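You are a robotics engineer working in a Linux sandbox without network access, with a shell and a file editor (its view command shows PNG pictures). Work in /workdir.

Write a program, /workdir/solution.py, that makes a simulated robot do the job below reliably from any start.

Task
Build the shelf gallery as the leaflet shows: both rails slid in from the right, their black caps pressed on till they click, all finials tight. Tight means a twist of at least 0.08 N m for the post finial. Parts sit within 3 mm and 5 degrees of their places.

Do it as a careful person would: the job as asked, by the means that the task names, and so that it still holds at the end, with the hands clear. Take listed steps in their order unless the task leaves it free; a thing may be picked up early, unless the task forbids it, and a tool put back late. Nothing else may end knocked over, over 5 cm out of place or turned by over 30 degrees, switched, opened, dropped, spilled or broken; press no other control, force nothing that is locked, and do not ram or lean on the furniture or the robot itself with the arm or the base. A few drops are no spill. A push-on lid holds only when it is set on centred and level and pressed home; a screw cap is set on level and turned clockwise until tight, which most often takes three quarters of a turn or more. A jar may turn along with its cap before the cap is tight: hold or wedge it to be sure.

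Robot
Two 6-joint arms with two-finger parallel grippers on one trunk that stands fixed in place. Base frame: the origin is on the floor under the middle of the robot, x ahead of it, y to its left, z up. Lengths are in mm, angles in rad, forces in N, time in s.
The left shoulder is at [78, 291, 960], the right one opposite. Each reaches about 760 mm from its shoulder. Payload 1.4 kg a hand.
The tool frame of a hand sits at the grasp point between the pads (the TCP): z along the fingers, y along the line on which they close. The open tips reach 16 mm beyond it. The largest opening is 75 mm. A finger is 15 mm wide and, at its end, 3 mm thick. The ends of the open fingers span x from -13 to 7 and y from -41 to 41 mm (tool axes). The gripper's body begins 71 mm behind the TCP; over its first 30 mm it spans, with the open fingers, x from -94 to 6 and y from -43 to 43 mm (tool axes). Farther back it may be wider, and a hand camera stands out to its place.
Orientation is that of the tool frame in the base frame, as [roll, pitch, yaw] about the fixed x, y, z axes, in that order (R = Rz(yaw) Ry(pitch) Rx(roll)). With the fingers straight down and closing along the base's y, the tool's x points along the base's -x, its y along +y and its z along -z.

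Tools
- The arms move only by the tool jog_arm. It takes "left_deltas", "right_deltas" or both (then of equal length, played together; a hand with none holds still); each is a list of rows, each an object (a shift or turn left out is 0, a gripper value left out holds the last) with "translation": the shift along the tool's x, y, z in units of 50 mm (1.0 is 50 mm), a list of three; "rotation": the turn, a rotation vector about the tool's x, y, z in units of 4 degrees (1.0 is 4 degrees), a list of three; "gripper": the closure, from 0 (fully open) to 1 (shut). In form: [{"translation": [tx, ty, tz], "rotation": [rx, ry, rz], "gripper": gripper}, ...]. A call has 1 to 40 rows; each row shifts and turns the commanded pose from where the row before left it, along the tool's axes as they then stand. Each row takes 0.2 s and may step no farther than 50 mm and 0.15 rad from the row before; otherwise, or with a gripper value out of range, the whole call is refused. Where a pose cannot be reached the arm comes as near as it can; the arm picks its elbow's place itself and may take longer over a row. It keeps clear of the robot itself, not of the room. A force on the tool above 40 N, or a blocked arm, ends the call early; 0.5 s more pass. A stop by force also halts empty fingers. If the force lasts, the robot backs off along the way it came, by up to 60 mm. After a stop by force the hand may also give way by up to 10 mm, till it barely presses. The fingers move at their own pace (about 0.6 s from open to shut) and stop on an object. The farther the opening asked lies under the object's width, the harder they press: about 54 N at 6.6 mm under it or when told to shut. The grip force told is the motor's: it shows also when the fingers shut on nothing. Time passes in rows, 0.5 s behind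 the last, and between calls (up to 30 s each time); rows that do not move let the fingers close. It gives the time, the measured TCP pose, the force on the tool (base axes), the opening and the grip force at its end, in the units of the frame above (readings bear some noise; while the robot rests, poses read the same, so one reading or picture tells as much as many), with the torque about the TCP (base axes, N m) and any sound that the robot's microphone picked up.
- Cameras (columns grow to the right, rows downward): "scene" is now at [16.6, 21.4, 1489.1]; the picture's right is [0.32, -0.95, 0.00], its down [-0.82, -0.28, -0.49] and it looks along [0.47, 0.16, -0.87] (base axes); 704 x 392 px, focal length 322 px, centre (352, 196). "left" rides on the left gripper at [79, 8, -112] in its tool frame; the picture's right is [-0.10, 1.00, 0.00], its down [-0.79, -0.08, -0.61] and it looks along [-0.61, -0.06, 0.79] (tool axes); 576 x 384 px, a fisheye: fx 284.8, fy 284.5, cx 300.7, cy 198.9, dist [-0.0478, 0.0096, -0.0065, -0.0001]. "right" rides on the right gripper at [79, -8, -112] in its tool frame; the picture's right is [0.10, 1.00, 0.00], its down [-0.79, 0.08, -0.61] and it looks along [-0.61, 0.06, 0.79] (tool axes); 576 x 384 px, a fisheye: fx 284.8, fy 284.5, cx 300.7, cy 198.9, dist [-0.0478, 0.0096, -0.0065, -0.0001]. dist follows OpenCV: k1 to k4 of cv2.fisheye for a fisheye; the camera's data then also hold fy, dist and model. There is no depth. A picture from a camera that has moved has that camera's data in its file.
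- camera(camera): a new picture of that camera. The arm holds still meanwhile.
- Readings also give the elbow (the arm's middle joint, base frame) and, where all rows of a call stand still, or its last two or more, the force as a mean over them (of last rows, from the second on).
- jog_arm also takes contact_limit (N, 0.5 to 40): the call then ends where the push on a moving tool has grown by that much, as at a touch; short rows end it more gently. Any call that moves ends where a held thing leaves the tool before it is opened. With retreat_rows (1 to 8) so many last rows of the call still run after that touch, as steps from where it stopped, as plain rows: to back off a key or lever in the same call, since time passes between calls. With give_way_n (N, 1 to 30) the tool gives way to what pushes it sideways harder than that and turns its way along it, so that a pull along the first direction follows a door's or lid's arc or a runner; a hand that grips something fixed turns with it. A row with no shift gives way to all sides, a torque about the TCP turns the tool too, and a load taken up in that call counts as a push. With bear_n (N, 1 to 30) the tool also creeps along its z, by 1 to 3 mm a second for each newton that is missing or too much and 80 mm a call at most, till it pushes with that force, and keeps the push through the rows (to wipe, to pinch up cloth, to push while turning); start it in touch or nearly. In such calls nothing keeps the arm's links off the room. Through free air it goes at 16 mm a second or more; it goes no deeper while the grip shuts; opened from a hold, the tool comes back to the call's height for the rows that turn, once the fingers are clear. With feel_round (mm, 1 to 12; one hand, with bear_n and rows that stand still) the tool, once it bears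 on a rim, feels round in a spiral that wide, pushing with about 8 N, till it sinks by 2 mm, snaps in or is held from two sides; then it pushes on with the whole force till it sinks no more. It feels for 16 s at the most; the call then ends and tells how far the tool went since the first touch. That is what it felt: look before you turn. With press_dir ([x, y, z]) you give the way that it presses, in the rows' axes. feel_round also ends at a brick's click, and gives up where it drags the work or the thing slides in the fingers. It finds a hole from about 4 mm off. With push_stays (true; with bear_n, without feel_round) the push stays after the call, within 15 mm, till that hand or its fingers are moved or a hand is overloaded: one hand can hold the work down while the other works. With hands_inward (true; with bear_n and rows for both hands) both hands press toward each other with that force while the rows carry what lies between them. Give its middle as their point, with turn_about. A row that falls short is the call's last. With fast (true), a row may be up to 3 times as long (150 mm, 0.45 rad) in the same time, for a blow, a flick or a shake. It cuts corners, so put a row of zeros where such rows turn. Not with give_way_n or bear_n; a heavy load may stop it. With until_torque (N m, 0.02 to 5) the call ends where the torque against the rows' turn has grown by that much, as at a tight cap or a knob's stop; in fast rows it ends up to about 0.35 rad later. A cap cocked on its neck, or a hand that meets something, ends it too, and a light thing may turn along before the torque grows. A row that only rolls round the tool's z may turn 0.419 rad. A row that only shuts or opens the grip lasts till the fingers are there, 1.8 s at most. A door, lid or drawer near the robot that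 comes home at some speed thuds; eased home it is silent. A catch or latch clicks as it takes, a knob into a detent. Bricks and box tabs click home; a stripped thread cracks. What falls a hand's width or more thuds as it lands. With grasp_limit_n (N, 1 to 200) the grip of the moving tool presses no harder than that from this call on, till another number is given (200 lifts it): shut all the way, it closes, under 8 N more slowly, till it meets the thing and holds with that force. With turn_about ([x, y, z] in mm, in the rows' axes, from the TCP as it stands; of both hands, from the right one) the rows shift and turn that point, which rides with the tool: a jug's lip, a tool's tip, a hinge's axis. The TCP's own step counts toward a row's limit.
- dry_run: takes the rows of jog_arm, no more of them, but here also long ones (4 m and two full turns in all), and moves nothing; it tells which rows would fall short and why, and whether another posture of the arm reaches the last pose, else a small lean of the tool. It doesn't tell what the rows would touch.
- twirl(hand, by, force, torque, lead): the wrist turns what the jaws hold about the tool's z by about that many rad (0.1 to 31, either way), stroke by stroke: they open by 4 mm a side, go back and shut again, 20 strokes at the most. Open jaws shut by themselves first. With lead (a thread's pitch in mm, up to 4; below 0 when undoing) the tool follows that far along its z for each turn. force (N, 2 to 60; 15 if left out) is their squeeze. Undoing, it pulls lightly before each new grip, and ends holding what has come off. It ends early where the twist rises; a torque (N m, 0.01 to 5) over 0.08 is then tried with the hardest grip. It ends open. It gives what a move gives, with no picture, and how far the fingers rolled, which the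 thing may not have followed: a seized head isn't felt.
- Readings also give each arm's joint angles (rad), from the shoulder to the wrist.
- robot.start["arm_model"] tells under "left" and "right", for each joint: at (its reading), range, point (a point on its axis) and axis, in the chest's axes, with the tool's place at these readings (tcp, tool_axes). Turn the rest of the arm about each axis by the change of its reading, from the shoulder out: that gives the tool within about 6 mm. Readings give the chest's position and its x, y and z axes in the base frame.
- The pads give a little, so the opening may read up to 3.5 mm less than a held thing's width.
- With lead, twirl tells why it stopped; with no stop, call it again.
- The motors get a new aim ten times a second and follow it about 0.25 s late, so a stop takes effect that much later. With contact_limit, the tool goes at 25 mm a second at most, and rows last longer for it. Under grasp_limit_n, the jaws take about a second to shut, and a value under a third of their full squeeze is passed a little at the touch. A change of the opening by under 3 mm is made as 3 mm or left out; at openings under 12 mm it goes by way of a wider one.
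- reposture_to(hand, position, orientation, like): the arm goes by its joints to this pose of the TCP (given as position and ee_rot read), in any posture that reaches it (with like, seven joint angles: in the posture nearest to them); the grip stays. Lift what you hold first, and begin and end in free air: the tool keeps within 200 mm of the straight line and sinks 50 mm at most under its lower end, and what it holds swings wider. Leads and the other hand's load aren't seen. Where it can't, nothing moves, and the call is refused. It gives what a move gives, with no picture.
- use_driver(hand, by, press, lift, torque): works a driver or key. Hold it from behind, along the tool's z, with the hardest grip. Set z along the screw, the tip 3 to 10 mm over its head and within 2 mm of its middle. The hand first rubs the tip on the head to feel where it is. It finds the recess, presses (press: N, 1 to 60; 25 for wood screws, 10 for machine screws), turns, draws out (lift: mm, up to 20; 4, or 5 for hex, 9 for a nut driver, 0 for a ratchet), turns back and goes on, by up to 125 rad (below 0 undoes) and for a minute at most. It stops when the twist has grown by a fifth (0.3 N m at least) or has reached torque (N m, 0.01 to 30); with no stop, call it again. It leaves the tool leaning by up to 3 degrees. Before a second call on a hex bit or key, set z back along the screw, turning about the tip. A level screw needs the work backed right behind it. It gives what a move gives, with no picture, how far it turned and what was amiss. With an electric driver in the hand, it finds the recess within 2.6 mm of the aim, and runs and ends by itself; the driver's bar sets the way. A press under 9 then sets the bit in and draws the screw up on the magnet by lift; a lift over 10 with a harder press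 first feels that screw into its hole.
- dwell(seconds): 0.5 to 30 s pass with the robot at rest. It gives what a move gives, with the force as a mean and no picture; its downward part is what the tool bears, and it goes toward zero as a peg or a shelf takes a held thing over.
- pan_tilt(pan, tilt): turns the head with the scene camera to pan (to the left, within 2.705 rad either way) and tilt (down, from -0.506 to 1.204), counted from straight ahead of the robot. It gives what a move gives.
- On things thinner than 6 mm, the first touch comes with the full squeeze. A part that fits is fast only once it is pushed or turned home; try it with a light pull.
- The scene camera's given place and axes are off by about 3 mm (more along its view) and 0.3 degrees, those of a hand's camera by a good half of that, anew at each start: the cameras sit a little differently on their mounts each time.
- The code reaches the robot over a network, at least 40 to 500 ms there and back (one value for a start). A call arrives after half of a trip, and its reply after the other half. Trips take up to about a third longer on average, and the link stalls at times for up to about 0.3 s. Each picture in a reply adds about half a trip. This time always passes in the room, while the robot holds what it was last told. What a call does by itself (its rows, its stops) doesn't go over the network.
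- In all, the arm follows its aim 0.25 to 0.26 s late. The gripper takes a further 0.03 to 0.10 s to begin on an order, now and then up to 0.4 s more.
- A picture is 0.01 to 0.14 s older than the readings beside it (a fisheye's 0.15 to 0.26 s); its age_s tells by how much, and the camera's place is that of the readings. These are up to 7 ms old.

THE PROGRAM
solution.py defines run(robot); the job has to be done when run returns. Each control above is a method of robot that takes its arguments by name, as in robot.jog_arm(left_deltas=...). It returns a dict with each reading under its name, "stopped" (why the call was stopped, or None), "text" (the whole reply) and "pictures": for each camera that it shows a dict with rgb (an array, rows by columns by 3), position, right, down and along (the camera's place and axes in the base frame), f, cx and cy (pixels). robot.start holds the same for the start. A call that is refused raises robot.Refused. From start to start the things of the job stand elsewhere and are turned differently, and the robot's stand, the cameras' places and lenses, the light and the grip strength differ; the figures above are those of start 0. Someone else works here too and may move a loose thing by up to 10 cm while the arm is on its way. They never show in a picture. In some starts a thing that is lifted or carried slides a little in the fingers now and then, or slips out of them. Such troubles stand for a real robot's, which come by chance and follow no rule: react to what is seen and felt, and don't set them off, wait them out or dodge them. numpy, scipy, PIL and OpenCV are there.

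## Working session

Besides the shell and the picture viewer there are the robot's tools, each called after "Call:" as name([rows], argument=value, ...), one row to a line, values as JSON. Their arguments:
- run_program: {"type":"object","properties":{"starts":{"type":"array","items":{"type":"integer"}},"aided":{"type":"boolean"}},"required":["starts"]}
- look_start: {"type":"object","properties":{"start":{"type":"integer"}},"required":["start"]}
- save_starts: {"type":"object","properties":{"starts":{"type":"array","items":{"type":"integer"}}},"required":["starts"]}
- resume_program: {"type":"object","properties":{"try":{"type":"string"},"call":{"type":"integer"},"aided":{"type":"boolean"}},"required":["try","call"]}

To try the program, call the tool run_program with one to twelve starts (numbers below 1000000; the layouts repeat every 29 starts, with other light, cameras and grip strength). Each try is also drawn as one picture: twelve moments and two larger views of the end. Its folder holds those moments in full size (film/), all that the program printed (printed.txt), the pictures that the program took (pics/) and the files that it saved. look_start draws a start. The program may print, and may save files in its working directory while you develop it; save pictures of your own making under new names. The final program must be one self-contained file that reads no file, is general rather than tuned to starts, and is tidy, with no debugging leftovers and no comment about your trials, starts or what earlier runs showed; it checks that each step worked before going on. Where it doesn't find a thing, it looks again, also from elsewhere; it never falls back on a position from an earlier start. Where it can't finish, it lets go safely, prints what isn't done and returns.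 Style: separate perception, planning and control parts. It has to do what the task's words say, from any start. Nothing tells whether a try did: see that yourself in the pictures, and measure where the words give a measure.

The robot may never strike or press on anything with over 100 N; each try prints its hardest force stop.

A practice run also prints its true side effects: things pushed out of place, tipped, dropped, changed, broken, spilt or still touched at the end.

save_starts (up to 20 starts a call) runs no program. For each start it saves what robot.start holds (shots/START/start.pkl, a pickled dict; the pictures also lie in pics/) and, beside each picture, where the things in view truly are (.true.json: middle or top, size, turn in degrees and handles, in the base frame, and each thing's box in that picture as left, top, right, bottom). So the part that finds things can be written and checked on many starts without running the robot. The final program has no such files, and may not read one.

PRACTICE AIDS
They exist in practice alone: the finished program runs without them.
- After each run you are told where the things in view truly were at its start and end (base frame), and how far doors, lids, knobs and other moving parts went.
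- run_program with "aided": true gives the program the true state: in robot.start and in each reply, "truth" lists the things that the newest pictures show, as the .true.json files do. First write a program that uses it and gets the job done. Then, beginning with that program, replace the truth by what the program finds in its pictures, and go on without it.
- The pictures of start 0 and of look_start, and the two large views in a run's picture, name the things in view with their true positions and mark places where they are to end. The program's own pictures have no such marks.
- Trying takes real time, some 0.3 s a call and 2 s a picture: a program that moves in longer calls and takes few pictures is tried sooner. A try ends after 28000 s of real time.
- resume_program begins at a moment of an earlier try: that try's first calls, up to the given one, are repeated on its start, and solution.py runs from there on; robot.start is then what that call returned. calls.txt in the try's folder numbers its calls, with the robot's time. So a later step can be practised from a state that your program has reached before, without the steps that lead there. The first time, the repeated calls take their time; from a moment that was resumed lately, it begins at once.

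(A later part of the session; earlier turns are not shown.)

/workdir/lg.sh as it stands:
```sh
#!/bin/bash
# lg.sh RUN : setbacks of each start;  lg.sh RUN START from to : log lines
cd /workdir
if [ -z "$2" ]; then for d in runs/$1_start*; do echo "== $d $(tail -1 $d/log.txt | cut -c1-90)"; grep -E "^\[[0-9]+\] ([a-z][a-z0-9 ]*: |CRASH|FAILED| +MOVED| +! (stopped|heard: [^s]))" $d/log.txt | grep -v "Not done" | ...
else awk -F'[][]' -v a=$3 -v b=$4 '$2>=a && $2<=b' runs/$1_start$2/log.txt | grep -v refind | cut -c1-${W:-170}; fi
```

```bash
cd /workdir && sed -n 250,460p src/scene.py
```

```text
    found = sight_in_seat(views, things, part, {max(round(out + step * k), 0) for k in range(-2, 3)}, least)
    if found is None and part.kind is RAIL:
        found = sight_in_seat(views, things, part, range(0, 270, step), 0.5)
    return found


# ----------------------------------------------------------------------------
# Perception: finding things in overhead maps made from several views
# ----------------------------------------------------------------------------
def vote(views, material, points, explained=()):
    """From -1 to 1 for each of the points (m, n, 3): whether the views show the material there.

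    What is seen of the bodies in `explained` doesn't count."""
    total, weight = 0.0, 0.02
    for view in views:
        clear = 1 - np.maximum(view.picture.blocked, view.mask_of(explained, view.from_base, 2))
        clear[[0, -1]], clear[:, [0, -1]] = 0, 0
        seen = apply(view.from_base, points)
        uv = view.lens.project(seen)
        w = read_along(clear, uv) * (seen[..., 2] > 0) * (300 / np.linalg.norm(seen, axis=-1).clip(200)) ** 2
        total = total + w * (2 * read_along(view.picture.looks_like(material), uv) - 1)
        weight = weight + w
    return (total / weight).astype(np.float32)


def solidity(views, thing):
    """The vote for the least convincing third of a part's axis, or for a fixture's middle."""
    points = BEADS[thing.kind][:, :3] if thing.kind in BEADS else [thing.shape.middle]
    votes = np.sort(vote(views, thing.shape.material, apply(thing.pose, points)[None])[0])
    return votes[:math.ceil(len(votes) / 3)].mean()


class Overhead:
    """A grid over the table on which the views vote for materials."""

    def __init__(self, views, low, high, cell):
        self.views, self.cell = views, cell
        self.xy = np.stack(np.meshgrid(*[np.arange(a, b, cell) for a, b in zip(low, high)], indexing="ij"), -1)

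    def votes(self, material, z, explained=()):
        return vote(self.views, material, np.dstack([self.xy, np.broadcast_to(z, self.xy.shape[:2])]), explained)

    def places(self, votes, length, width, most):
        """The best few (score, x, y, turn) for a footprint with the material inside and not around it."""
        rim = max(8.0, 0.12 * width)
        half = int((math.hypot(length, width) / 2 + rim) / self.cell) + 2
        x, y = np.indices((2 * half + 1,) * 2) * self.cell - half * self.cell
        best, best_turn = np.full(votes.shape, -1.0), np.zeros(votes.shape)
        count = 1 if length == width else int(np.clip(math.pi * length / min(width, 40), 8, 120))
        for turn in np.arange(count) * math.pi / count:
            u, v = x * math.cos(turn) + y * math.sin(turn), y * math.cos(turn) - x * math.sin(turn)
            out = np.maximum(np.abs(u) - length / 2, np.abs(v) - width / 2)
            inside, around = ramp(out, 0, -self.cell), (out > 2) & (out < rim + 2)
            kernel = (0.6 * inside / inside.sum() - 0.4 * around / around.sum()).astype(np.float32)
            score = cv2.filter2D(votes, -1, kernel, borderType=cv2.BORDER_CONSTANT)
            best_turn[score > best], best = turn, np.maximum(best, score)
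        found = []
        while len(found) < most and best.max() > 0.2:
            at = np.unravel_index(best.argmax(), best.shape)
            found.append((best[at], *self.xy[at], best_turn[at]))
            local = (self.xy - self.xy[at]) @ rot_z(best_turn[at])[:2, :2]
            best[(np.abs(local) < vec(length, width) * 0.7 + 4).all(-1)] = -1
        return found


def ground_height(things, xy):
    """Height of what lies under the points: the table, or the top of a fixture."""
    z = np.full(np.shape(xy)[:-1], TABLE_Z)
    for thing in things:
        if thing.kind.top is not None:
            local = (xy - thing.pose[:2, 3]) @ thing.pose[:2, :2]
            z[(np.abs(local) < thing.shape.corners.max(0)[:2]).all(-1)] = TABLE_Z + thing.kind.top
    return z


def best_views(views, thing, count):
    """The views that show most of a thing, each from a different direction."""
    corners = apply(thing.pose, thing.shape.corners[::max(len(thing.shape.corners) // 16, 1)])
    worth = np.array([view.shows(corners).mean() / np.linalg.norm(view.camera[:3, 3] - thing.middle) for view in views])
    sights = np.array([unit(view.camera[:3, 3] - thing.middle) for view in views])
    chosen = []
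    while len(chosen) < count and worth.max(initial=0) > 0:
        k = worth.argmax()
        chosen.append(views[k])
        worth = worth * (1 - 0.5 * ramp(sights @ sights[k], 0.8, 1.0))
        worth[k] = 0
    return chosen


def try_place(views, things, kind, stance, place, slack):
    """The best-fitting thing of a kind at a place on the table, as a list of at most one (merit, thing)."""
    _, x, y, turn = place
    z = TABLE_Z if stance.on_table else float(ground_height(things, vec(x, y)))
    swing = min(20.0, 600 * slack / stance.footprint[0])
    tilt = 0.3 if kind.top else 1.5
    best = None
    for local in stance.poses:
        thing = Thing(kind, pose(rot_z(turn), vec(x, y, z)) @ local, stance)
        chosen = best_views(views, thing, 4)
        if chosen:
            freedom = Freedom(thing, (5 * slack, 5 * slack, 1.5 * slack), (tilt * slack, tilt * slack, swing))
            survey = Survey(chosen, [freedom], things, (10 * slack, 6, 3.5, 2.5), 5.0)
            share, extent = survey.support(thing)
            if extent > 12 and (best is None or share > best[0]):
                best = share, thing, survey
    if best is None:
        return []
    share, thing, survey = best
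    survey.commit()
    survey.mend_spin(thing)
    merit = survey.merit(thing)
    if kind is RAIL:
        thing.pose = max((thing.pose, thing.pose @ END_FOR_END), key=lambda T: head_evidence(views, things, T))
        merit = (merit + solidity(views, thing)) / 2
    return [(merit, thing)]


def restance(survey, things, part):
    """Gives a small part another stance or heading if a close view fits that clearly better. Returns whether it does."""
    others, place = [t for t in things if t is not part], (0, *part.middle[:2], 0)
    tried = [entry for stance in part.kind.stances for entry in try_place(survey.views, others, part.kind, stance, place, 1.0)]
    merit, found = max(tried, key=lambda entry: entry[0], default=(0, part))
    if merit < max(SURE, survey.merit(part) + 0.13) or found.pose[:3, 2] @ part.pose[:3, 2] > 0.9:
        return False
    part.pose, part.stance = found.pose, found.stance
    return True


def head_evidence(views, things, T):
    """Above zero where the views show a rail's head at T, below where they show that there is none."""
    head = Thing(HEAD, T)
    chosen = best_views(views, head, 4)
    if not chosen:
        return 0.0
    survey = Survey(chosen, [Freedom(head, (1, 1, 3), (1, 1, 1), T)], things)
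    return (survey.merit(head) - 0.3) * survey.support(head)[1]


def find(views, things, kind, wanted, area, slack=1.0):
    """Up to `wanted` things of a kind that the views show in an area (two corners), besides the known `things`."""
    overhead = Overhead(views, *area, 2.0 if kind.top is None else 4.0)
    material, tried = kind.shape.material, []
    ground = ground_height(things, overhead.xy)

    def best(least):
        chosen = []
        for merit, thing in sorted(tried, key=lambda entry: -entry[0]):
            if merit > least and not any(overlap(thing, other) for other in list(things) + chosen):
                chosen.append(thing)
        return chosen[:wanted]

    for stance in kind.stances:
        explained = [(t.shape, t.pose) for t in list(things) + best(SURE) if t.shape.material == material]
        votes = overhead.votes(material, stance.level + (TABLE_Z if stance.on_table else ground), explained)
        for place in overhead.places(votes, *stance.footprint, wanted - len(best(SURE)) + 3):
            tried += try_place(views, list(things) + best(SURE), kind, stance, place, slack)
            if len(best(SURE)) == wanted:
                return best(SURE)
    return best(LIKELY)


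def board_guesses(views):
    """Rough poses of the board, either way round, from views of arms that aren't calibrated yet."""
    overhead = Overhead(views, (150, -500), (950, 700), 4.0)
    places = overhead.places(overhead.votes("board", TABLE_Z + BOARD_TOP), *BOARD.stances[0].footprint, 1)
    return [pose(rot_z(turn), vec(x, y, TABLE_Z)) @ local for _, x, y, turn in places for local in BOARD.stances[0].poses]


def refind_board(views, things, board):
    """Follows the board, with what is fitted to it, to where the views show it. Returns whether they do."""
    was, found = board.pose, []
    moved = [T for T in board_guesses(views) if T[:3, 0] @ was[:3, 0] > 0]
    for board.pose in [was] + moved:
        survey = Survey(best_views(views, board, 6), [Freedom(board, (10, 10, 1), (0.1, 0.1, 3))], things, (20, 10, 5, 2.5), 6.0)
        found.append((survey.support(board)[0], survey.pose_of(board)))
    share, T = max(found, key=lambda entry: entry[0])
    board.pose = pose(rot_z(math.atan2(T[1, 0], T[0, 0])), vec(T[0, 3], T[1, 3], TABLE_Z)) if share > LIKELY else was
    return share > LIKELY


def table_area(views):
    """Two corners of the table top: the largest patch of its colour."""
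    overhead = Overhead(views, (100, -800), (1100, 1000), 8.0)
    votes = cv2.blur(overhead.votes("table", TABLE_Z), (3, 3))
    _, labels, stats, _ = cv2.connectedComponentsWithStats((votes > -0.2).astype(np.uint8) & (votes != 0))
    xy = overhead.xy[labels == 1 + stats[1:, cv2.CC_STAT_AREA].argmax()]
    return np.percentile(xy, 0.5, axis=0) - 15, np.percentile(xy, 99.5, axis=0) + 15


def overlap(a, b):
    """Whether two things claim the same room."""
    return min(b.shape.distance(apply(inverse(b.pose), a.middle)), a.shape.distance(apply(inverse(a.pose), b.middle))) < 3.0


class Clutter:
    """Height map of what stands on the table besides the kit. The leaflet leans away from the robot."""

    CELL, SLOPE, HIGHEST = 6.0, 1.4, 270.0

    def __init__(self, views, things, area):
        self.low = area[0] + 45
        overhead = Overhead(views, self.low, area[1] - 45, self.CELL)
        foreign = overhead.votes("table", TABLE_Z, [(t.shape, t.pose) for t in things]) < -0.6
        foreign = cv2.morphologyEx(foreign.astype(np.uint8), cv2.MORPH_OPEN, np.ones((9, 9), np.uint8))
        foreign[-1] = 1
        behind = np.maximum.accumulate(cv2.dilate(foreign, np.ones((5, 5), np.uint8)), axis=0)
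        self.heights = TABLE_Z + np.minimum(np.cumsum(behind, axis=0) * self.CELL * self.SLOPE, self.HIGHEST)

    def height(self, xy):
        cell = np.clip(((xy - self.low) / self.CELL).round().astype(int), 0, np.array(self.heights.shape) - 1)
        return self.heights[cell[..., 0], cell[..., 1]]
```

```bash
cd /workdir && grep -H "leant" runs/0[4-6]*/log.txt | cut -c1-140 | head -30; echo; grep -hE "^\[[0-9]+\] +! " runs/0[5-6]*/log.txt | sed -E 's/^\[[0-9]+\] +//; s/[0-9.]+/N/g' | cut -c1-110 | sort | uniq -c | sort -rn | head -20; ./lg.sh 064 165 293 330
```

```text
runs/064_start165/log.txt:[299]    ! the left forearm leant on something, up to 5 N
runs/064_start165/log.txt:[300]    ! the left forearm leant on something, up to 8 N
runs/064_start165/log.txt:[301]    ! the left forearm leant on something, up to 10 N
runs/064_start165/log.txt:[302]    ! the left forearm leant on something, up to 21 N
runs/064_start165/log.txt:[303]    ! the left forearm leant on something, up to 20 N
runs/064_start165/log.txt:[304]    ! the left forearm leant on something, up to 7 N
runs/064_start165/log.txt:[305]    ! the left forearm leant on something, up to 6 N
runs/064_start165/log.txt:[1414]    ! the left forearm leant on something, up to 7 N
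runs/064_start165/log.txt:[1415]    ! the left forearm leant on something, up to 13 N
runs/064_start165/log.txt:[1416]    ! the left forearm leant on something, up to 13 N
runs/064_start165/log.txt:[1417]    ! the left forearm leant on something, up to 14 N
runs/064_start165/log.txt:[1418]    ! the left forearm leant on something, up to 12 N
runs/064_start165/log.txt:[1419]    ! the left forearm leant on something, up to 11 N

     80 ! heard: snap
     13 ! the left forearm leant on something, up to N N
      8 ! stopped in row N (right hand): the arm was blocked; the commanded pose is now the measured one
      7 ! stopped in row N (left hand): the held thing left the tool; the commanded pose is now the measured one
      5 ! stopped in row N (right hand): the held thing left the tool; the commanded pose is now the measured one
      2 ! heard: thud
      1 ! stopped in row N (right hand): the force on the tool passed its limit at N N (the readings are from after th
      1 ! stopped in row N (right hand): the arm was blocked (hand on something outside); the commanded pose is now th
      1 ! stopped in row N (left hand): the force on the tool passed its limit at N N (the readings are from after the
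      1 ! right hand out of reach, approached as far as the arm can: row N (row N: the arm would meet the other arm; s
      1 ! left hand out of reach, approached as far as the arm can: row N (row N: the arm would meet the other arm; sh
[293]    grip [-0.6 -0.1 -0.4  0.2  0.1  0. ] gap 15.6
[299]    ! the left forearm leant on something, up to 5 N
[300]    ! the left forearm leant on something, up to 8 N
[301]    ! the left forearm leant on something, up to 10 N
[302]    ! the left forearm leant on something, up to 21 N
[303]    ! the left forearm leant on something, up to 20 N
[304]    ! the left forearm leant on something, up to 7 N
[305]    ! the left forearm leant on something, up to 6 N
[305]   set down post upright [294.1 261.4 777.6]
[305]   take post upright [294.1 261.4 777.6] left lean 0 (np.float64(16.0),)
[312]     #38 sight_lying l post 0.80/67 [ 2.9  2.3 -0.1  0.2 -0.2  0. ] cams
[319]    grip [ 0.8  0.   0.7 -0.1  0.3  0.1] gap 15.6
```

```bash
cd /workdir && cat chk.py; python chk.py runs/064_start163 475 526 759
```

```text
"""python chk.py RUN : for each start, crops of the last pictures that show the caps (true positions given by hand or from the board)."""
import json,glob,os,sys,numpy as np,cv2
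def proj(j,P):
    pos=np.array(j['position']);R=np.array([j['right'],j['down'],j['along']])
    c=R@(np.array(P)-pos)
    r=np.hypot(c[0],c[1]);th=np.arctan2(r,c[2])
    if 'dist' in j:
        k=j['dist'];td=th*(1+k[0]*th**2+k[1]*th**4+k[2]*th**6+k[3]*th**8)
        return np.array([j['f']*td*c[0]/r+j['cx'],j.get('fy',j['f'])*td*c[1]/r+j['cy']]),np.linalg.norm(c),th
    return np.array([j['f']*c[0]/c[2]+j['cx'],j['f']*c[1]/c[2]+j['cy']]),np.linalg.norm(c),th
d=sys.argv[1];P=[float(x) for x in sys.argv[2:5]];n=int(sys.argv[5]) if len(sys.argv)>5 else 4
fs=sorted(glob.glob(d+'/pics/*.json'),key=lambda f:int(os.path.basename(f).split('_')[0]))
out=[]
for f in fs[::-1]:
    j=json.load(open(f));(u,v),r,th=proj(j,P)
    if th<0.7 and r<420 and 60<v<330:
        im=cv2.imread(f[:-5]+'.png');h=int(70*284/r)
        c=cv2.getRectSubPix(im,(2*h,2*h),(u,v));c=cv2.resize(c,(300,300),interpolation=cv2.INTER_CUBIC)
        cv2.putText(c,os.path.basename(f)[:-5],(3,14),0,0.5,(0,255,255),1);out.append(c)
        if len(out)==n:break
cv2.imwrite('v/chk.png',np.hstack(out))
```

View /workdir/v/chk.png

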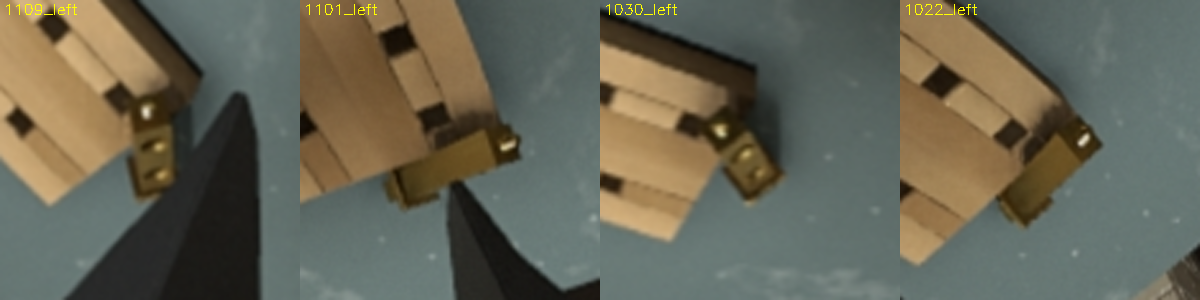

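```bash
cd /workdir && ./lg.sh 064 165 1395 1440; sed -n 296,306p runs/064_start165/calls.txt | cut -c1-250; cat src/room.py
```

```text
[1404]   set down finial lying [348.7  -7.8 746. ]
[1404]   take finial lying [348.7  -7.8 746. ] left lean 36 (np.float64(20.4),)
[1412]     #114 sight_lying l finial 0.69/45 [ 0.4  1.7  0.2 -0.   0.  -2. ] cams
[1414]    ! the left forearm leant on something, up to 7 N
[1415]    ! the left forearm leant on something, up to 13 N
[1416]    ! the left forearm leant on something, up to 13 N
[1417]    ! the left forearm leant on something, up to 14 N
[1418]    ! the left forearm leant on something, up to 12 N
[1418]    grip [  4.8 -16.6 -18.8   3.9   0.7   1.3] gap 0.0
[1419]    ! the left forearm leant on something, up to 11 N
[1421] finial 1: the fingers missed the finial
[1421] SETBACK in <lambda> fit_finial set_on_stud fetch take2 take
296 558.4 s jog_arm
297 561.4 s jog_arm
298 562.1 s reposture_to
299 564.0 s jog_arm
300 565.2 s jog_arm
301 566.1 s jog_arm
302 568.0 s jog_arm
303 569.2 s jog_arm
304 570.2 s jog_arm
305 573.0 s jog_arm
306 573.2 s dry_run


# ----------------------------------------------------------------------------
# Planning: clearances, and routes between postures
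# ----------------------------------------------------------------------------
def beads_along(*heights_and_radii):
    """Balls (x, y, z, radius) on a part's axis, which stand in for it in clearance checks."""
    return np.array([(0, 0, z, r) for z, r in heights_and_radii], float)


BEADS = {POST: beads_along((7, 7.5), (19, 14), *[(z, 11) for z in (31, 43, 55, 67, 79)], (91, 5)),
         FINIAL: beads_along((7, 11), (22.6, 9.2)),
         CAP: beads_along((7, 8), (17, 8)),
         RAIL: beads_along((4, 8), *[(z, 4.5) for z in np.arange(15, RAIL_LENGTH, 8)])}
FINGER_SOLIDS = FINGERS[1].solids + FINGER_ROOTS[1].solids
CAMERA_BODY = Solid([(x, y, z) for x, z in ((86, -101), (100, -120), (81, -136), (66, -117)) for y in (-20, 20)])
HAND_SOLIDS = [box((-94, 8), (-48, 48), (-125, -66)), box((-84, -4), (-40, 40), (-200, -125)),
               box((0, 78), (-16, 16), (-150, -112)), CAMERA_BODY]
HAND_SHAPE = Shape("black", HAND_SOLIDS)
FINGER_PROBES = np.array([(x, y, z) for z, back, thick in ((16, -4.4, 3), (8, -9.5, 4), (0, -15, 5.4), (-11, -24.4, 7.2),
                                                           (-24, -31, 13), (-37, -38, 18), (-50, -60, 25))
                          for x in (7, back) for y in (0, thick)])
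HAND_PROBES = np.vstack([s.corners for s in HAND_SOLIDS] +
                        [[(x, y, -66) for x in (-94, -60, -26, 8) for y in (-48, -16, 16, 48)]])
HAND_BEADS = vec((-65, 0, -95, 58), (-20, 0, -95, 58), (40, 0, -130, 30), (84, 0, -120, 30))
LINK_RADIUS = 66.0
ROBOT_BLOCKS = [(pose(p=vec(40, 0, 815)), vec(123, 453, 33)), (pose(p=vec(0, 0, 1200)), vec(50, 50, 360))] + \
               [(pose(p=base - 35 * UP), vec(52, 52, 80)) for base in ARM_BASE.values()]


def carried(T, points):
    """Points (k, 3) under each of the poses (n, 4, 4)."""
    return points @ T[..., :3, :3].swapaxes(-1, -2) + T[..., None, :3, 3]


def placed_beads(T, beads):
    points = carried(T, beads[:, :3])
    return np.concatenate([points, np.broadcast_to(beads[:, 3:], points.shape[:-1] + (1,))], -1)


def bead_gap(a, b):
    """Least distance between the balls a (n, k, 4) and the balls b (m, 4), for each n."""
    square = (a[..., :3] ** 2).sum(-1)[..., None] + (b[:, :3] ** 2).sum(-1) - 2 * a[..., :3] @ b[:, :3].T
    return (np.sqrt(np.maximum(square, 0)) - a[..., 3:] - b[:, 3]).min((1, 2), initial=1e3)


def link_beads(side, q):
    """Balls along the upper arm, the forearm and the wrist, for postures (n, 6)."""
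    def limb(length, angle):
        return length * np.column_stack([np.sin(angle) * np.cos(q[:, 0]), np.sin(angle) * np.sin(q[:, 0]), np.cos(angle)])
    shoulder = ARM_BASE[side] + limb(SHOULDER_OUT, math.pi / 2 + 0 * q[:, 0])
    elbow = shoulder + limb(UPPER_ARM, q[:, 1])
    knuckle = elbow + limb(FOREARM[2], q[:, 1] + q[:, 2] - math.pi / 2)
    wrist = knuckle + limb(FOREARM[0], q[:, 1] + q[:, 2])
    centre = wrist + limb(WRIST_DROP, q[:, 1:4].sum(1))
    points = np.stack([shoulder + t * (elbow - shoulder) for t in (0.4, 0.6, 0.8, 1)] +
                      [knuckle + t * (wrist - knuckle) for t in (0, 0.25, 0.5, 0.75, 1)] + [centre], 1)
    return np.concatenate([points, np.full(points.shape[:2] + (1,), LINK_RADIUS)], -1)


class Room:
    """What one arm has to keep clear of: things, clutter, the table, the robot and, if given, the other arm.

    `shunned` are tool poses at which things went wrong."""

    TIP_LEEWAY = 4.0

    def __init__(self, model, things, clutter, other=None, shunned=()):
        self.model, self.clutter, self.shunned = model, clutter, shunned
        self.blocks = list(ROBOT_BLOCKS)
        beads = [np.zeros((0, 4))]
        for thing in things:
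            if thing.kind in BEADS:
                beads.append(placed_beads(thing.pose, BEADS[thing.kind]))
            else:
                self.blocks += [(thing.pose @ pose(p=s.middle), np.ptp(s.corners, axis=0) / 2) for s in thing.shape.solids]
        self.other = np.zeros((0, 4))
        if other is not None:
            fingers = [(x, s * (other.gap / 2 + y), z, r) for s in (1, -1)
                       for x, y, z, r in ((0, 2, 8, 10), (-8, 3, -10, 18), (-20, 10, -42, 32))]
            self.other = np.vstack([placed_beads(other.pose, np.vstack([HAND_BEADS, fingers])),
                                    link_beads(other.side, other.q[None] + other.model.offsets)[0]])
        self.beads = np.vstack(beads + [self.other])

    def above_ground(self, points):
        """Distance of points from the table, the clutter, the fixtures and the robot's stand."""
        gap = points[..., 2] - self.clutter.height(points[..., :2])
        for T, half in self.blocks:
            out = np.abs(apply(inverse(T), points)) - half
            gap = np.minimum(gap, np.linalg.norm(np.maximum(out, 0), axis=-1) + np.minimum(out.max(-1), 0))
        return gap

    def hand_clearance(self, tools, gap):
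        """Room around the hand at tool poses (n, 4, 4); the fingertips count as a little farther off the ground."""
        probes = np.vstack([FINGER_PROBES * vec(1, s, 1) + vec(0, s * gap / 2, 0) for s in (1, -1)] + [HAND_PROBES])
        clear = (self.above_ground(carried(tools, probes)) + self.TIP_LEEWAY * (probes[:, 2] > 4)).min(1)
        at = tools[:, :3, 3]
        near = self.beads[np.linalg.norm(self.beads[:, :3] - np.clip(self.beads[:, :3], at.min(0), at.max(0)), axis=1) < 280]
        local = (near[:, :3] - at[:, None]) @ tools[:, :3, :3]
        beyond = np.abs(local[..., 1]) - gap / 2
        folded = np.stack([local[..., 0], np.maximum(beyond, 0), local[..., 2]], -1)
        distance = np.min([s.distance(folded) for s in FINGER_SOLIDS], axis=0)
        distance = np.where(beyond < 0, np.hypot(distance, beyond), distance)
        distance = np.min([distance] + [s.distance(local) for s in HAND_SOLIDS], axis=0)
        return np.minimum(clear, (distance - near[:, 3]).min(1, initial=1e3))

    def part_clearance(self, kind, poses):
        beads = placed_beads(poses, BEADS[kind])
        return np.minimum((self.above_ground(beads[..., :3]) - beads[..., 3]).min(1), bead_gap(beads, self.beads))

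    def link_clearance(self, q):
        return bead_gap(link_beads(self.model.side, q + self.model.offsets), self.other)

    def other_clearance(self, tools):
        """Room between the other arm and this one, at tool poses (n, 4, 4)."""
        postures = np.nan_to_num(self.model.rough_joints(tools))
        return np.minimum(self.link_clearance(postures), bead_gap(placed_beads(tools, HAND_BEADS), self.other))

    def clearance(self, q, gap, held=None):
        """Room around the arm and what it holds, at postures (n, 6)."""
        tools = np.array([self.model.tool(one, 0.0) for one in q])
        clear = np.minimum(self.hand_clearance(tools, gap), self.link_clearance(q))
        return clear if held is None else np.minimum(clear, self.part_clearance(held.kind, tools @ held.local))


JOINT_LEVERS = vec(450, 450, 350, 220, 160, 130)
TRAVEL_CLEARANCE, ROOMY = 25.0, 50.0


def joint_steps(waypoints, step):
    out = [waypoints[0]]
    for a, b in zip(waypoints, waypoints[1:]):
        out += list(np.linspace(a, b, int(np.abs(b - a).max() / step) + 2)[1:])
    return np.array(out)


def postures_above(model, q):
    """Postures with the tool turned as at q, but higher and, where need be, nearer to the robot."""
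    T = model.tool(q)
    found = []
    for rise in (25, 70, 130, 200):
        tools = np.array([shifted(T, rise * UP - back * heading(q[0])) for back in range(0, 200, 20)])
        postures = model.rough_joints(tools)
        found += list(postures[joint_margin(postures) > 0.04][:1])
    back = np.array([shifted(T, -d * T[:3, 2]) for d in (40, 100)])
    return found + [p for p in model.rough_joints(back) if joint_margin(p) > 0.04]


def hub_postures(model):
    tools = [pose(tool_down(bearing + turn, 0.25), ARM_BASE[model.side] + 370 * heading(bearing) + 20 * UP)
             for bearing in np.radians(np.arange(-60, 61, 30)) for turn in (-1.3, 0, 1.3)]
    return [q for q in model.rough_joints(np.array(tools)) if joint_margin(q) > 0.04]


def plan_route(room, start, goal, gap, held, widening):
    """Waypoints (postures) of a short and roomy way from start to goal, or None.

    Near the ends it may be tight, but it has to get wider by `widening` mm for each mm."""
    nodes = np.array([start, goal] + postures_above(room.model, start) + postures_above(room.model, goal) +
                     hub_postures(room.model))
    cost = np.linalg.norm((nodes[:, None] - nodes) * JOINT_LEVERS, axis=-1) + 30
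    at_ends = room.clearance(nodes[:2], gap, held)
    checked = set()
    for _ in range(250):
        _, previous = dijkstra(cost, indices=0, return_predecessors=True)
        if previous[1] < 0:
            break
        chain = [1]
        while chain[0] != 0:
            chain.insert(0, previous[chain[0]])
        edges = [edge for edge in zip(chain, chain[1:]) if edge not in checked]
        if not edges:
            return list(nodes[chain[1:]])
        edge = min(edges, key=lambda edge: cost[edge])
        path = joint_steps(nodes[list(edge)], 0.025)
        from_ends = np.linalg.norm((path[:, None] - nodes[:2]) * JOINT_LEVERS, axis=-1)
        needed = np.minimum((at_ends - 2.5 + widening * from_ends).min(1), TRAVEL_CLEARANCE)
        clear = room.clearance(path, gap, held)
        cost[edge] *= np.inf if (clear < needed).any() else 1 + 4 * ramp(clear, ROOMY, TRAVEL_CLEARANCE / 2).mean()
        checked.add(edge)
    return None


def insight(eyes, focus):
    """What views from the eyes (..., 3) tell of a point's place, as information matrices."""
    sight = focus - eyes
    square = (sight ** 2).sum(-1)[..., None, None]
    return (np.eye(3) - sight[..., :, None] * sight[..., None, :] / square) * 180 ** 2 / np.maximum(square, 150 ** 2)


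def doubt(information, axis):
    """The error (about mm) that is left of a point's place, mainly across an axis."""
    weights = np.eye(3) - 0.8 * np.outer(axis, axis)
    return np.sqrt(np.einsum("ij,...ji", weights, np.linalg.inv(information + 0.03 * np.eye(3))) / 2)


def share_seen(eye, points, bodies):
    return (first_hit([(shape, shifted(T, -eye)) for shape, T in bodies], points - eye, 0.5)[0] >= 1).mean()


def plan_lookouts(room, present, points, bodies, known, axis):
    """Tool poses from which the camera, looking past the bodies, adds most to what is `known` of some points.

    Returns the best few, each with what will be known then."""
    model, focus = room.model, points.mean(0)
    bearing = bearing_of(focus, model.side)
    tools = [present]
    for turn, lean, aside in itertools.product(range(-120, 121, 15), (-15, 0, 15, 30, 45, 60), (-0.55, 0, 0.55)):
        R = tool_down(bearing + math.radians(turn), math.radians(lean))
        tools += [pose(R, focus - R @ (model.mount[:3, 3] + reach * unit(vec(ahead, aside, 1))))
                  for reach in (170, 210, 260, 320, 400) for ahead in (-0.16, -0.38)]
    tools = np.array(tools)
    q = model.rough_joints(tools)
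    seen = (focus - tools[:, :3, 3])[:, None] @ tools[:, :3, :3] - model.mount[:3, 3]
    ahead, aside = (seen[:, 0, k] / seen[:, 0, 2] for k in (0, 1))
    usable = (joint_margin(q) > 0.08) & (seen[:, 0, 2] > 0) & (np.abs(ahead + 0.27) < 0.17) & (np.abs(aside) < 0.7)
    tools, q = tools[usable], q[usable]
    eyes = (tools @ model.mount)[:, :3, 3]
    gains = insight(eyes, focus)
    extra = 1 + 0.2 * np.abs(aside[usable]) + 0.15 * (np.flatnonzero(usable) > 0) + 0.3 * ramp(joint_margin(q), 0.35, 0.1)
    cost = doubt(known + gains, axis) * extra
    cost[np.minimum(room.hand_clearance(tools, 75.0), room.link_clearance(q)) < 28] = np.inf
    found = []
    for k in np.argsort(cost)[:min(np.isfinite(cost).sum(), 120)]:
        then = known + gains[k] * share_seen(eyes[k], points, bodies) ** 3
        found.append((doubt(then, axis) * extra[k], tools[k], then))
    return [entry[1:] for entry in sorted(found, key=lambda entry: entry[0])[:6]]
```

```bash
cd /workdir && cat x/util.py | head -170; sed -n 60,193p src/kin.py
```

```text
import pickle,os,sys,time,traceback,builtins
np.set_printoptions(precision=1,suppress=True,linewidth=200)
KINDS_={k.name:k for k in (BOARD,HOLDER,RAIL_REST,CAP_REST,RAIL,POST,FINIAL,CAP)}
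SEATS_={s.name:s for s in POST_SEATS+RAIL_SEATS+CAP_SEATS+FINIAL_SEATS}
_R=[None]
def print(*a,**k):
    with open('log.txt','a') as f: builtins.print('[%d]'%(_R[0].n if _R[0] else 0),*a,file=f,**k)
class Counting:
    def __init__(s,robot): s.r=robot; s.start=robot.start; s.n=0; s.pics=0; s.Refused=robot.Refused; s.t=0; s.truth=[]; s.board=None; _R[0]=s
    def __getattr__(s,k):
        f=getattr(s.r,k)
        def g(**kw):
            s.n+=1; s.pics+=k=='camera'; r=f(**kw); s.t=r.get('time',s.t)
            if k=='camera' and 'truth' in r:
                s.truth=r['truth']; s.board=next((t for t in s.truth if 'board' in t['name']),s.board)
            for l in r['text'].split('\n'):
                if any(w in l for w in ('click','thud','crack','heard','sound','out of reach','leant','left the')) or (r.get('stopped') and 'stopped' in l and 'torque grew' not in l): print('   !',l[:110])
            return r
        return g
def true_off(seat):
    s=_R[0]
    if not s.board: return ''
    B=pose(rot_z(math.radians(s.board['yaw'])),vec(*s.board['centre'])-12*UP); name={POST:'gallery post',RAIL:'gallery rail',CAP:'rail end cap',FINIAL:'post finial'}[seat.kind]
    m=apply(seat.pose,seat.kind.shape.middle); c=[(apply(inverse(B),t['centre'])-m,t) for t in s.truth if t['name']==name]
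    if not c: return 'unseen'
    d,t=min(c,key=lambda e:np.linalg.norm(e[0])); return 'TRUE %s yaw %.0f tilt %s board %s'%(d,wrap(t['yaw']-s.board['yaw'],180),t.get('tilt'),s.board['centre'][:2])
def save_state(b,name):
    idx={t:k for k,t in enumerate(b.things)}
    th=[(t.kind.name,t.local,t.stance and t.stance.name,None if t.parent is None else (idx[t.parent] if t.parent in idx else t.parent.side),t.seat and t.seat.name) for t in b.things]
    pickle.dump(dict(things=th,area=b.area,cl=b.clutter.__dict__,n=b.robot.n,fast=[s.name for s in b.fast],tours=b.tours,arms={s:dict(x=a.model.x,mount=a.model.mount,aim=a.aim,bias=a.bias,tint=a.table_tint) for s,a in b.arms.items()}),open(name,'wb'))
def load_state(b,name):
    d=pickle.load(open(name,'rb')); K=KINDS_
    b.things=[Thing(K[n],T,next((s for s in K[n].stances if s.name==st),None)) for n,T,st,_,_ in d['things']]
    for t,(_,_,_,p,seat) in zip(b.things,d['things']):
        t.seat=SEATS_.get(seat)
        if p is not None: t.parent=b.things[p] if isinstance(p,int) else b.arms[p]
        if isinstance(p,str): b.arms[p].held=t
    b.board=b.things[0]; b.area=d['area']; b.clutter=Clutter.__new__(Clutter); b.clutter.__dict__.update(d['cl'])
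    b.fast={SEATS_[n] for n in d['fast']}; b.tours=d['tours']
    if hasattr(b,'robot'): b.robot.n=d.get('n',0)
    for s,a in b.arms.items():
        e=d['arms'][s]; a.model.set(e['x']); a.model.mount=e['mount']; a.model.calibrated=True; a.aim=e['aim']; a.bias=e['bias']; a.note(a.reply); a.table_tint=e['tint']
def d6(A,B):
    x=untwist(inverse(A)@B); return np.concatenate([x[:3],np.degrees(x[3:])])
def crop_(v,from_base,p,bodies,half=55,size=400,occ=()):
    c=apply(from_base,p); uv=v.lens.project(c); s=size/(2*half*285/np.linalg.norm(c))
    A=np.array([[-s,0,size/2+s*uv[0]],[0,-s,size/2+s*uv[1]]])
    im=cv2.warpAffine(np.clip(v.picture.rgb*1.2,0,255).astype('u1'),A,(size,size),flags=cv2.INTER_CUBIC)
    for k,(sh,T) in enumerate(bodies):
        if np.linalg.norm(apply(T,sh.middle)-p)>sh.radius+half*1.5: continue
        m=EdgeMatches(v.picture,sh,from_base@T,[(a,from_base@t) for j,(a,t) in enumerate(list(bodies)+list(occ)) if j!=k],2.5,2.5)
        for q,w in zip(m.uv,m.pull(np.zeros(len(m.uv)),1.0)[1]): cv2.circle(im,tuple(np.round((A@[*q,1])*16).astype(int).tolist()),16,(0,255,255) if w>0.3 else (255,0,0),-1,cv2.LINE_AA,4)
    return im
_n=[0]
def savecrops(ims,name):
    from PIL import Image
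    _n[0]+=1; Image.fromarray(np.hstack(ims)).save(f'my_{_n[0]:03d}_{name}.jpg',quality=88); return _n[0]
def instrument(robot):
    init=Survey.__init__; look=Arm.look
    def look2(s,*a,**k):
        v=look(s,*a,**k); v.index=robot.pics; return v
    Arm.look=look2
    def init2(s,views,freedoms,things,*a,**k):
        init(s,views,freedoms,things,*a,**k); who=sys._getframe(1).f_code.co_name
        if who in('try_place','survey_from') or not views: return
        report(s,who,a,k)
    def report(s,who,a=(),k={}):
        views,freedoms=s.views,s.freedoms
        f=freedoms[-1]; p=freedoms[0].pivot[:3,3] if len(freedoms)>1 else f.thing.middle
        n=savecrops([crop_(v,s._from_base(j,s.fit.x),p,[(t.shape,s.pose_of(t)) for t in s.believed],occ=v.occluders) for j,v in enumerate(views)],who+'_'+f.thing.kind.name.replace(' ','_').replace("'",''))
        x=s.fit.x.reshape(-1,6)*[1,1,1,57.3,57.3,57.3]
        print(f'    #{n} {who}',views[0].model.side[0],' '.join('%s %.2f/%d %s'%(g.thing.kind.name,*s.support(g.thing),x[j]) for j,g in enumerate(freedoms)),'cams',*[np.round(np.linalg.norm(r[:3]),1) for r in x[len(freedoms):]])
        T=list(s.believed)
        pickle.dump(dict(views=[(v.index,v.model.side,v.q,v.gap,v.picture.tint,[T_ for _,T_ in v.occluders],v.model.x,v.model.mount) for v in views],things=[(t.kind.name,s.believed[t],T.index(t.parent) if t.parent in s.believed else None) for t in T],freedoms=[(T.index(g.thing),g.spread,g.pivot) for g in freedoms],args=(a,k)),open(f'sv_{n:03d}.pkl','wb'))
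    Survey.__init__=init2
    global search
    search0=search
    def search(views,things,part,*a):
        s=search0(views,things,part,*a); report(s,sys._getframe(1).f_code.co_name); d=d6(part.pose,s.pose_of(part)); e=np.linalg.norm(apply(s.pose_of(part),part.shape.middle)-part.middle)
        if e>6: print('   MOVED',part.kind.name,'%.1f'%e,d)
        if part.parent is not None and part.parent is not things[0] and robot.board:
            B=pose(rot_z(math.radians(robot.board['yaw'])),vec(*robot.board['centre'])-12*UP); m=apply(inverse(s.pose_of(things[0]))@s.pose_of(part),part.shape.middle)
            c=[m-apply(inverse(B),t['centre']) for t in robot.truth if part.kind.name in t['name']]
            if c: print('    # held err',min(c,key=np.linalg.norm))
        return s
    swing=Arm.swing
    def swing2(s,P,*a,**k):
        q0=s.q; swing(s,P,*a,**k); e=np.degrees(s.q-P[-1])
        if np.abs(e).max()>2.5: print('  OFF',s.side,e,'goal',np.degrees(P[-1]),s.force)
        if np.abs(e).max()>12: print(s.reply["text"][-400:])
    Arm.swing=swing2
    pa=Arm.press_against
    def pa2(s,a,b):
        out=[]
        for arm,p in ((s,a),(s.partner,b)):
            A=arm.aim_for(arm.joints_for(p.tool),p.wrench); g=pose_gap(A,arm.read); qa=solve_joints(arm.side,A)
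            out.append('%s lag %.0f/%.2f dq %.2f'%(arm.side[0],g[0],g[1],np.abs(qa-solve_joints(arm.side,arm.read)).max()))
        print('    # lags',*out); pa(s,a,b)
    Arm.press_against=pa2
    insp=Bench.inspect
    def insp2(s,arm,part):
        seat=part.seat
        try: out=insp(s,arm,part); print('  inspect %s %.1f'%(seat.name,out),true_off(seat)); return out
        except Astray: print('  inspect',seat.name,'NONE',true_off(seat)); raise
    Bench.inspect=insp2
    surv=Bench.survey
    def surv2(s):
        surv(s); print('SURVEY',{k.name:sum(t.kind is k for t in s.things) for k in KINDS_.values()},'board',s.board.pose[:2,3],'%.1f'%math.degrees(math.atan2(s.board.pose[1,0],s.board.pose[0,0])))
        if not s.fast: save_state(s,'ck_%d.pkl'%robot.n)
    Bench.survey=surv2
    take=Handler.take
    def take2(s,t,arm,grasp,*a):
        print('  take',t.kind.name,t.stance and t.stance.name,t.middle,arm.side,'lean %.0f'%math.degrees(math.acos(-(t.pose@grasp)[2,2])),a); take(s,t,arm,grasp,*a)
    sd=Handler.set_down
    def sd2(s,arm,*a):
        t=arm.held; sd(s,arm,*a); print('  set down',t.kind.name,t.stance.name,t.middle)
    Handler.set_down=sd2
    Handler.take=take2
    fin=Job.finish
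    def fin2(s,seat):
        if seat in _skip: _skip.discard(seat); return True
        ok=fin(s,seat); print('DONE' if ok else 'FAILED',seat.name,'t=%.0f'%robot.t,true_off(seat)); save_state(s,'ck_%d.pkl'%robot.n); return ok
    Job.finish=fin2
    if 'EXTRA' in globals(): EXTRA(robot)
    rec=Job.recover
    def rec2(s,trouble,tried):
        tb=traceback.extract_tb(trouble.__traceback__); print('SETBACK in',' '.join(f.name for f in tb[1:])); rec(s,trouble,tried)
    Job.recover=rec2
_skip=set(); _run=run
def run(robot):
    robot=Counting(robot); instrument(robot)
    if robot.start.get('time',0)>1:
        init=Job.__init__; surv=Job.survey
        def init2(s,r): init(s,r); load_state(s,RESUME); _skip.update(s.fast)
        def surv2(s): Job.survey=surv
        Job.__init__=init2; Job.survey=surv2
        gather=Job.gather; Job.gather=lambda s: None if s.fast else gather(s)
    try: _run(robot)
    except Exception: print('CRASH',traceback.format_exc())
    builtins.print(open('log.txt').read().split('\n')[-2][:200])
    if p is not None:
        T[:3, 3] = p
    return T


def inverse(T):
    return pose(T[:3, :3].T, -T[:3, :3].T @ T[:3, 3])


def apply(T, points):
    return np.asarray(points, float) @ T[:3, :3].T + T[:3, 3]


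def shifted(T, shift):
    return pose(T[:3, :3], T[:3, 3] + shift)


def blend(A, B, t):
    R = A[:3, :3] @ rot_exp(t * rot_log(A[:3, :3].T @ B[:3, :3]))
    return pose(R, (1 - t) * A[:3, 3] + t * B[:3, 3])


def twist(x):
    """Pose for a shift x[:3] and a rotation vector x[3:6]."""
    return pose(rot_exp(x[3:6]), x[:3])


def untwist(T):
    return np.concatenate([T[:3, 3], rot_log(T[:3, :3])])


def pose_gap(A, B):
    """Distance (mm) and angle (rad) between two poses."""
    return np.linalg.norm(A[:3, 3] - B[:3, 3]), np.linalg.norm(rot_log(A[:3, :3].T @ B[:3, :3]))


def wrap(a, period=2 * math.pi):
    return (a + period / 2) % period - period / 2


def heading(a):
    return vec(math.cos(a), math.sin(a), 0)


def tool_axes(z, y):
    """Orientation with the fingers along z, closing as nearly as possible along y."""
    z = unit(z)
    y = unit(y - z * np.dot(y, z))
    return np.column_stack([np.cross(y, z), y, z])


def tool_down(yaw=0.0, lean=0.0):
    """Fingers down, camera on the side opposite to `yaw`; `lean` swings the tips towards `yaw`."""
    return rot_z(yaw) @ rot_y(-lean) @ np.diag([-1.0, 1.0, -1.0])


# ----------------------------------------------------------------------------
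# Arm kinematics (both arms in the right arm's sign convention)
# ----------------------------------------------------------------------------
ARM_BASE = {"left": vec(60, 300, 960), "right": vec(60, -300, 960)}
SHOULDER_OUT, UPPER_ARM, WRIST_DROP = 20.0, 264.0, 74.0
FOREARM = vec(245, 0, 60)
ELBOW_CRANK = math.atan2(FOREARM[2], FOREARM[0])
TCP_FROM_WRIST = vec(44, 0, 166.3)
JOINT_LOW = vec(-2.5, -1.536, 0.035, -1.536, -1.536, -2.059)
JOINT_HIGH = vec(2.5, 2.059, 3.054, 1.536, 1.536, 2.059)
STRETCHED_ELBOW = 0.35
JOINT_STIFFNESS = vec(80, 80, 80, 10, 10, 10)


def arm_chain(side, q):
    """Tool pose, a point on each joint's axis, and the axes."""
    R1 = rot_z(q[0])
    shoulder = ARM_BASE[side] + R1[:, 0] * SHOULDER_OUT
    elbow = shoulder + R1 @ rot_y(q[1]) @ vec(0, 0, UPPER_ARM)
    wrist = elbow + R1 @ rot_y(q[1] + q[2] - math.pi / 2) @ FOREARM
    R4 = R1 @ rot_y(q[1] + q[2] + q[3] - math.pi)
    centre = wrist - R4[:, 2] * WRIST_DROP
    R = R4 @ rot_x(-q[4]) @ rot_z(-q[5]) @ np.diag([-1.0, 1.0, -1.0])
    points = np.array([ARM_BASE[side], shoulder, elbow, wrist, centre, centre])
    axes = np.array([UP, R1[:, 1], R1[:, 1], R1[:, 1], -R4[:, 0], R[:, 2]])
    return pose(R, centre + R @ TCP_FROM_WRIST), points, axes


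def bearing_of(point, side):
    return np.arctan2(point[..., 1] - ARM_BASE[side][1], point[..., 0] - ARM_BASE[side][0])


def forward(side, q):
    return arm_chain(side, q)[0]


def jacobian(side, q):
    T, points, axes = arm_chain(side, q)
    return np.vstack([np.cross(axes, T[:3, 3] - points).T, axes.T])


def solve_joints(side, T):
    """Elbow-up joint angles for tool poses (..., 4, 4); NaN where one lies beyond the arm's length."""
    R = T[..., :3, :3]
    centre = T[..., :3, 3] - R @ TCP_FROM_WRIST - ARM_BASE[side]
    q0 = np.arctan2(centre[..., 1], centre[..., 0])
    c, s = np.cos(q0)[..., None], np.sin(q0)[..., None]
    ahead, across = c * R[..., 0, :] + s * R[..., 1, :], c * R[..., 1, :] - s * R[..., 0, :]
    pitch = np.arctan2(-ahead[..., 2], -R[..., 2, 2])
    q4 = -np.arcsin(np.clip(across[..., 2], -1, 1))
    q5 = np.arctan2(across[..., 0], across[..., 1])
    r = np.hypot(centre[..., 0], centre[..., 1]) + WRIST_DROP * np.sin(pitch) - SHOULDER_OUT
    h = centre[..., 2] + WRIST_DROP * np.cos(pitch)
    fore = math.hypot(FOREARM[0], FOREARM[2])
    cos_bend = (r * r + h * h - UPPER_ARM ** 2 - fore ** 2) / (2 * UPPER_ARM * fore)
    bend = np.arccos(np.where(np.abs(cos_bend) <= 1, cos_bend, np.nan))
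    q1 = np.arctan2(r, h) - np.arctan2(fore * np.sin(bend), UPPER_ARM + fore * cos_bend)
    q2 = bend + ELBOW_CRANK
    return np.stack([q0, q1, q2, wrap(pitch + math.pi - q1 - q2), q4, q5], -1)


def joint_margin(q):
    """How far (rad) joint angles lie inside their ranges and off the stretched elbow; -1 for NaN.

    The straighter the elbow, the farther the wrist may truly be bent beyond its reading."""
    wrist = JOINT_HIGH[3] - q[..., 3] - 0.06 / np.maximum(q[..., 2] - ELBOW_CRANK, 0.1)
    margin = np.min([np.minimum(q - JOINT_LOW, JOINT_HIGH - q).min(-1), (q[..., 2] - STRETCHED_ELBOW) / 2, wrist], axis=0)
    return np.nan_to_num(margin, nan=-1.0)


def gravity_load(side, q):
    """Torque (N m) that the arm's own weight puts on each joint."""
    T, points, axes = arm_chain(side, q)
    centres = np.array([(points[1] + points[2]) / 2, (points[2] + points[3]) / 2, 0.3 * points[3] + 0.7 * points[4],
                        apply(T, vec(-44, 0, -150)), apply(T, vec(-30, 0, -80))])
    weights = vec(1.3, 0.9, 0.4, 0.4, 0.7) * 9.81e-3
    levers = np.array([weights[max(j - 1, 0):] @ (centres[max(j - 1, 0):] - points[j]) for j in range(6)])
    return levers[:, 0] * axes[:, 1] - levers[:, 1] * axes[:, 0]
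```

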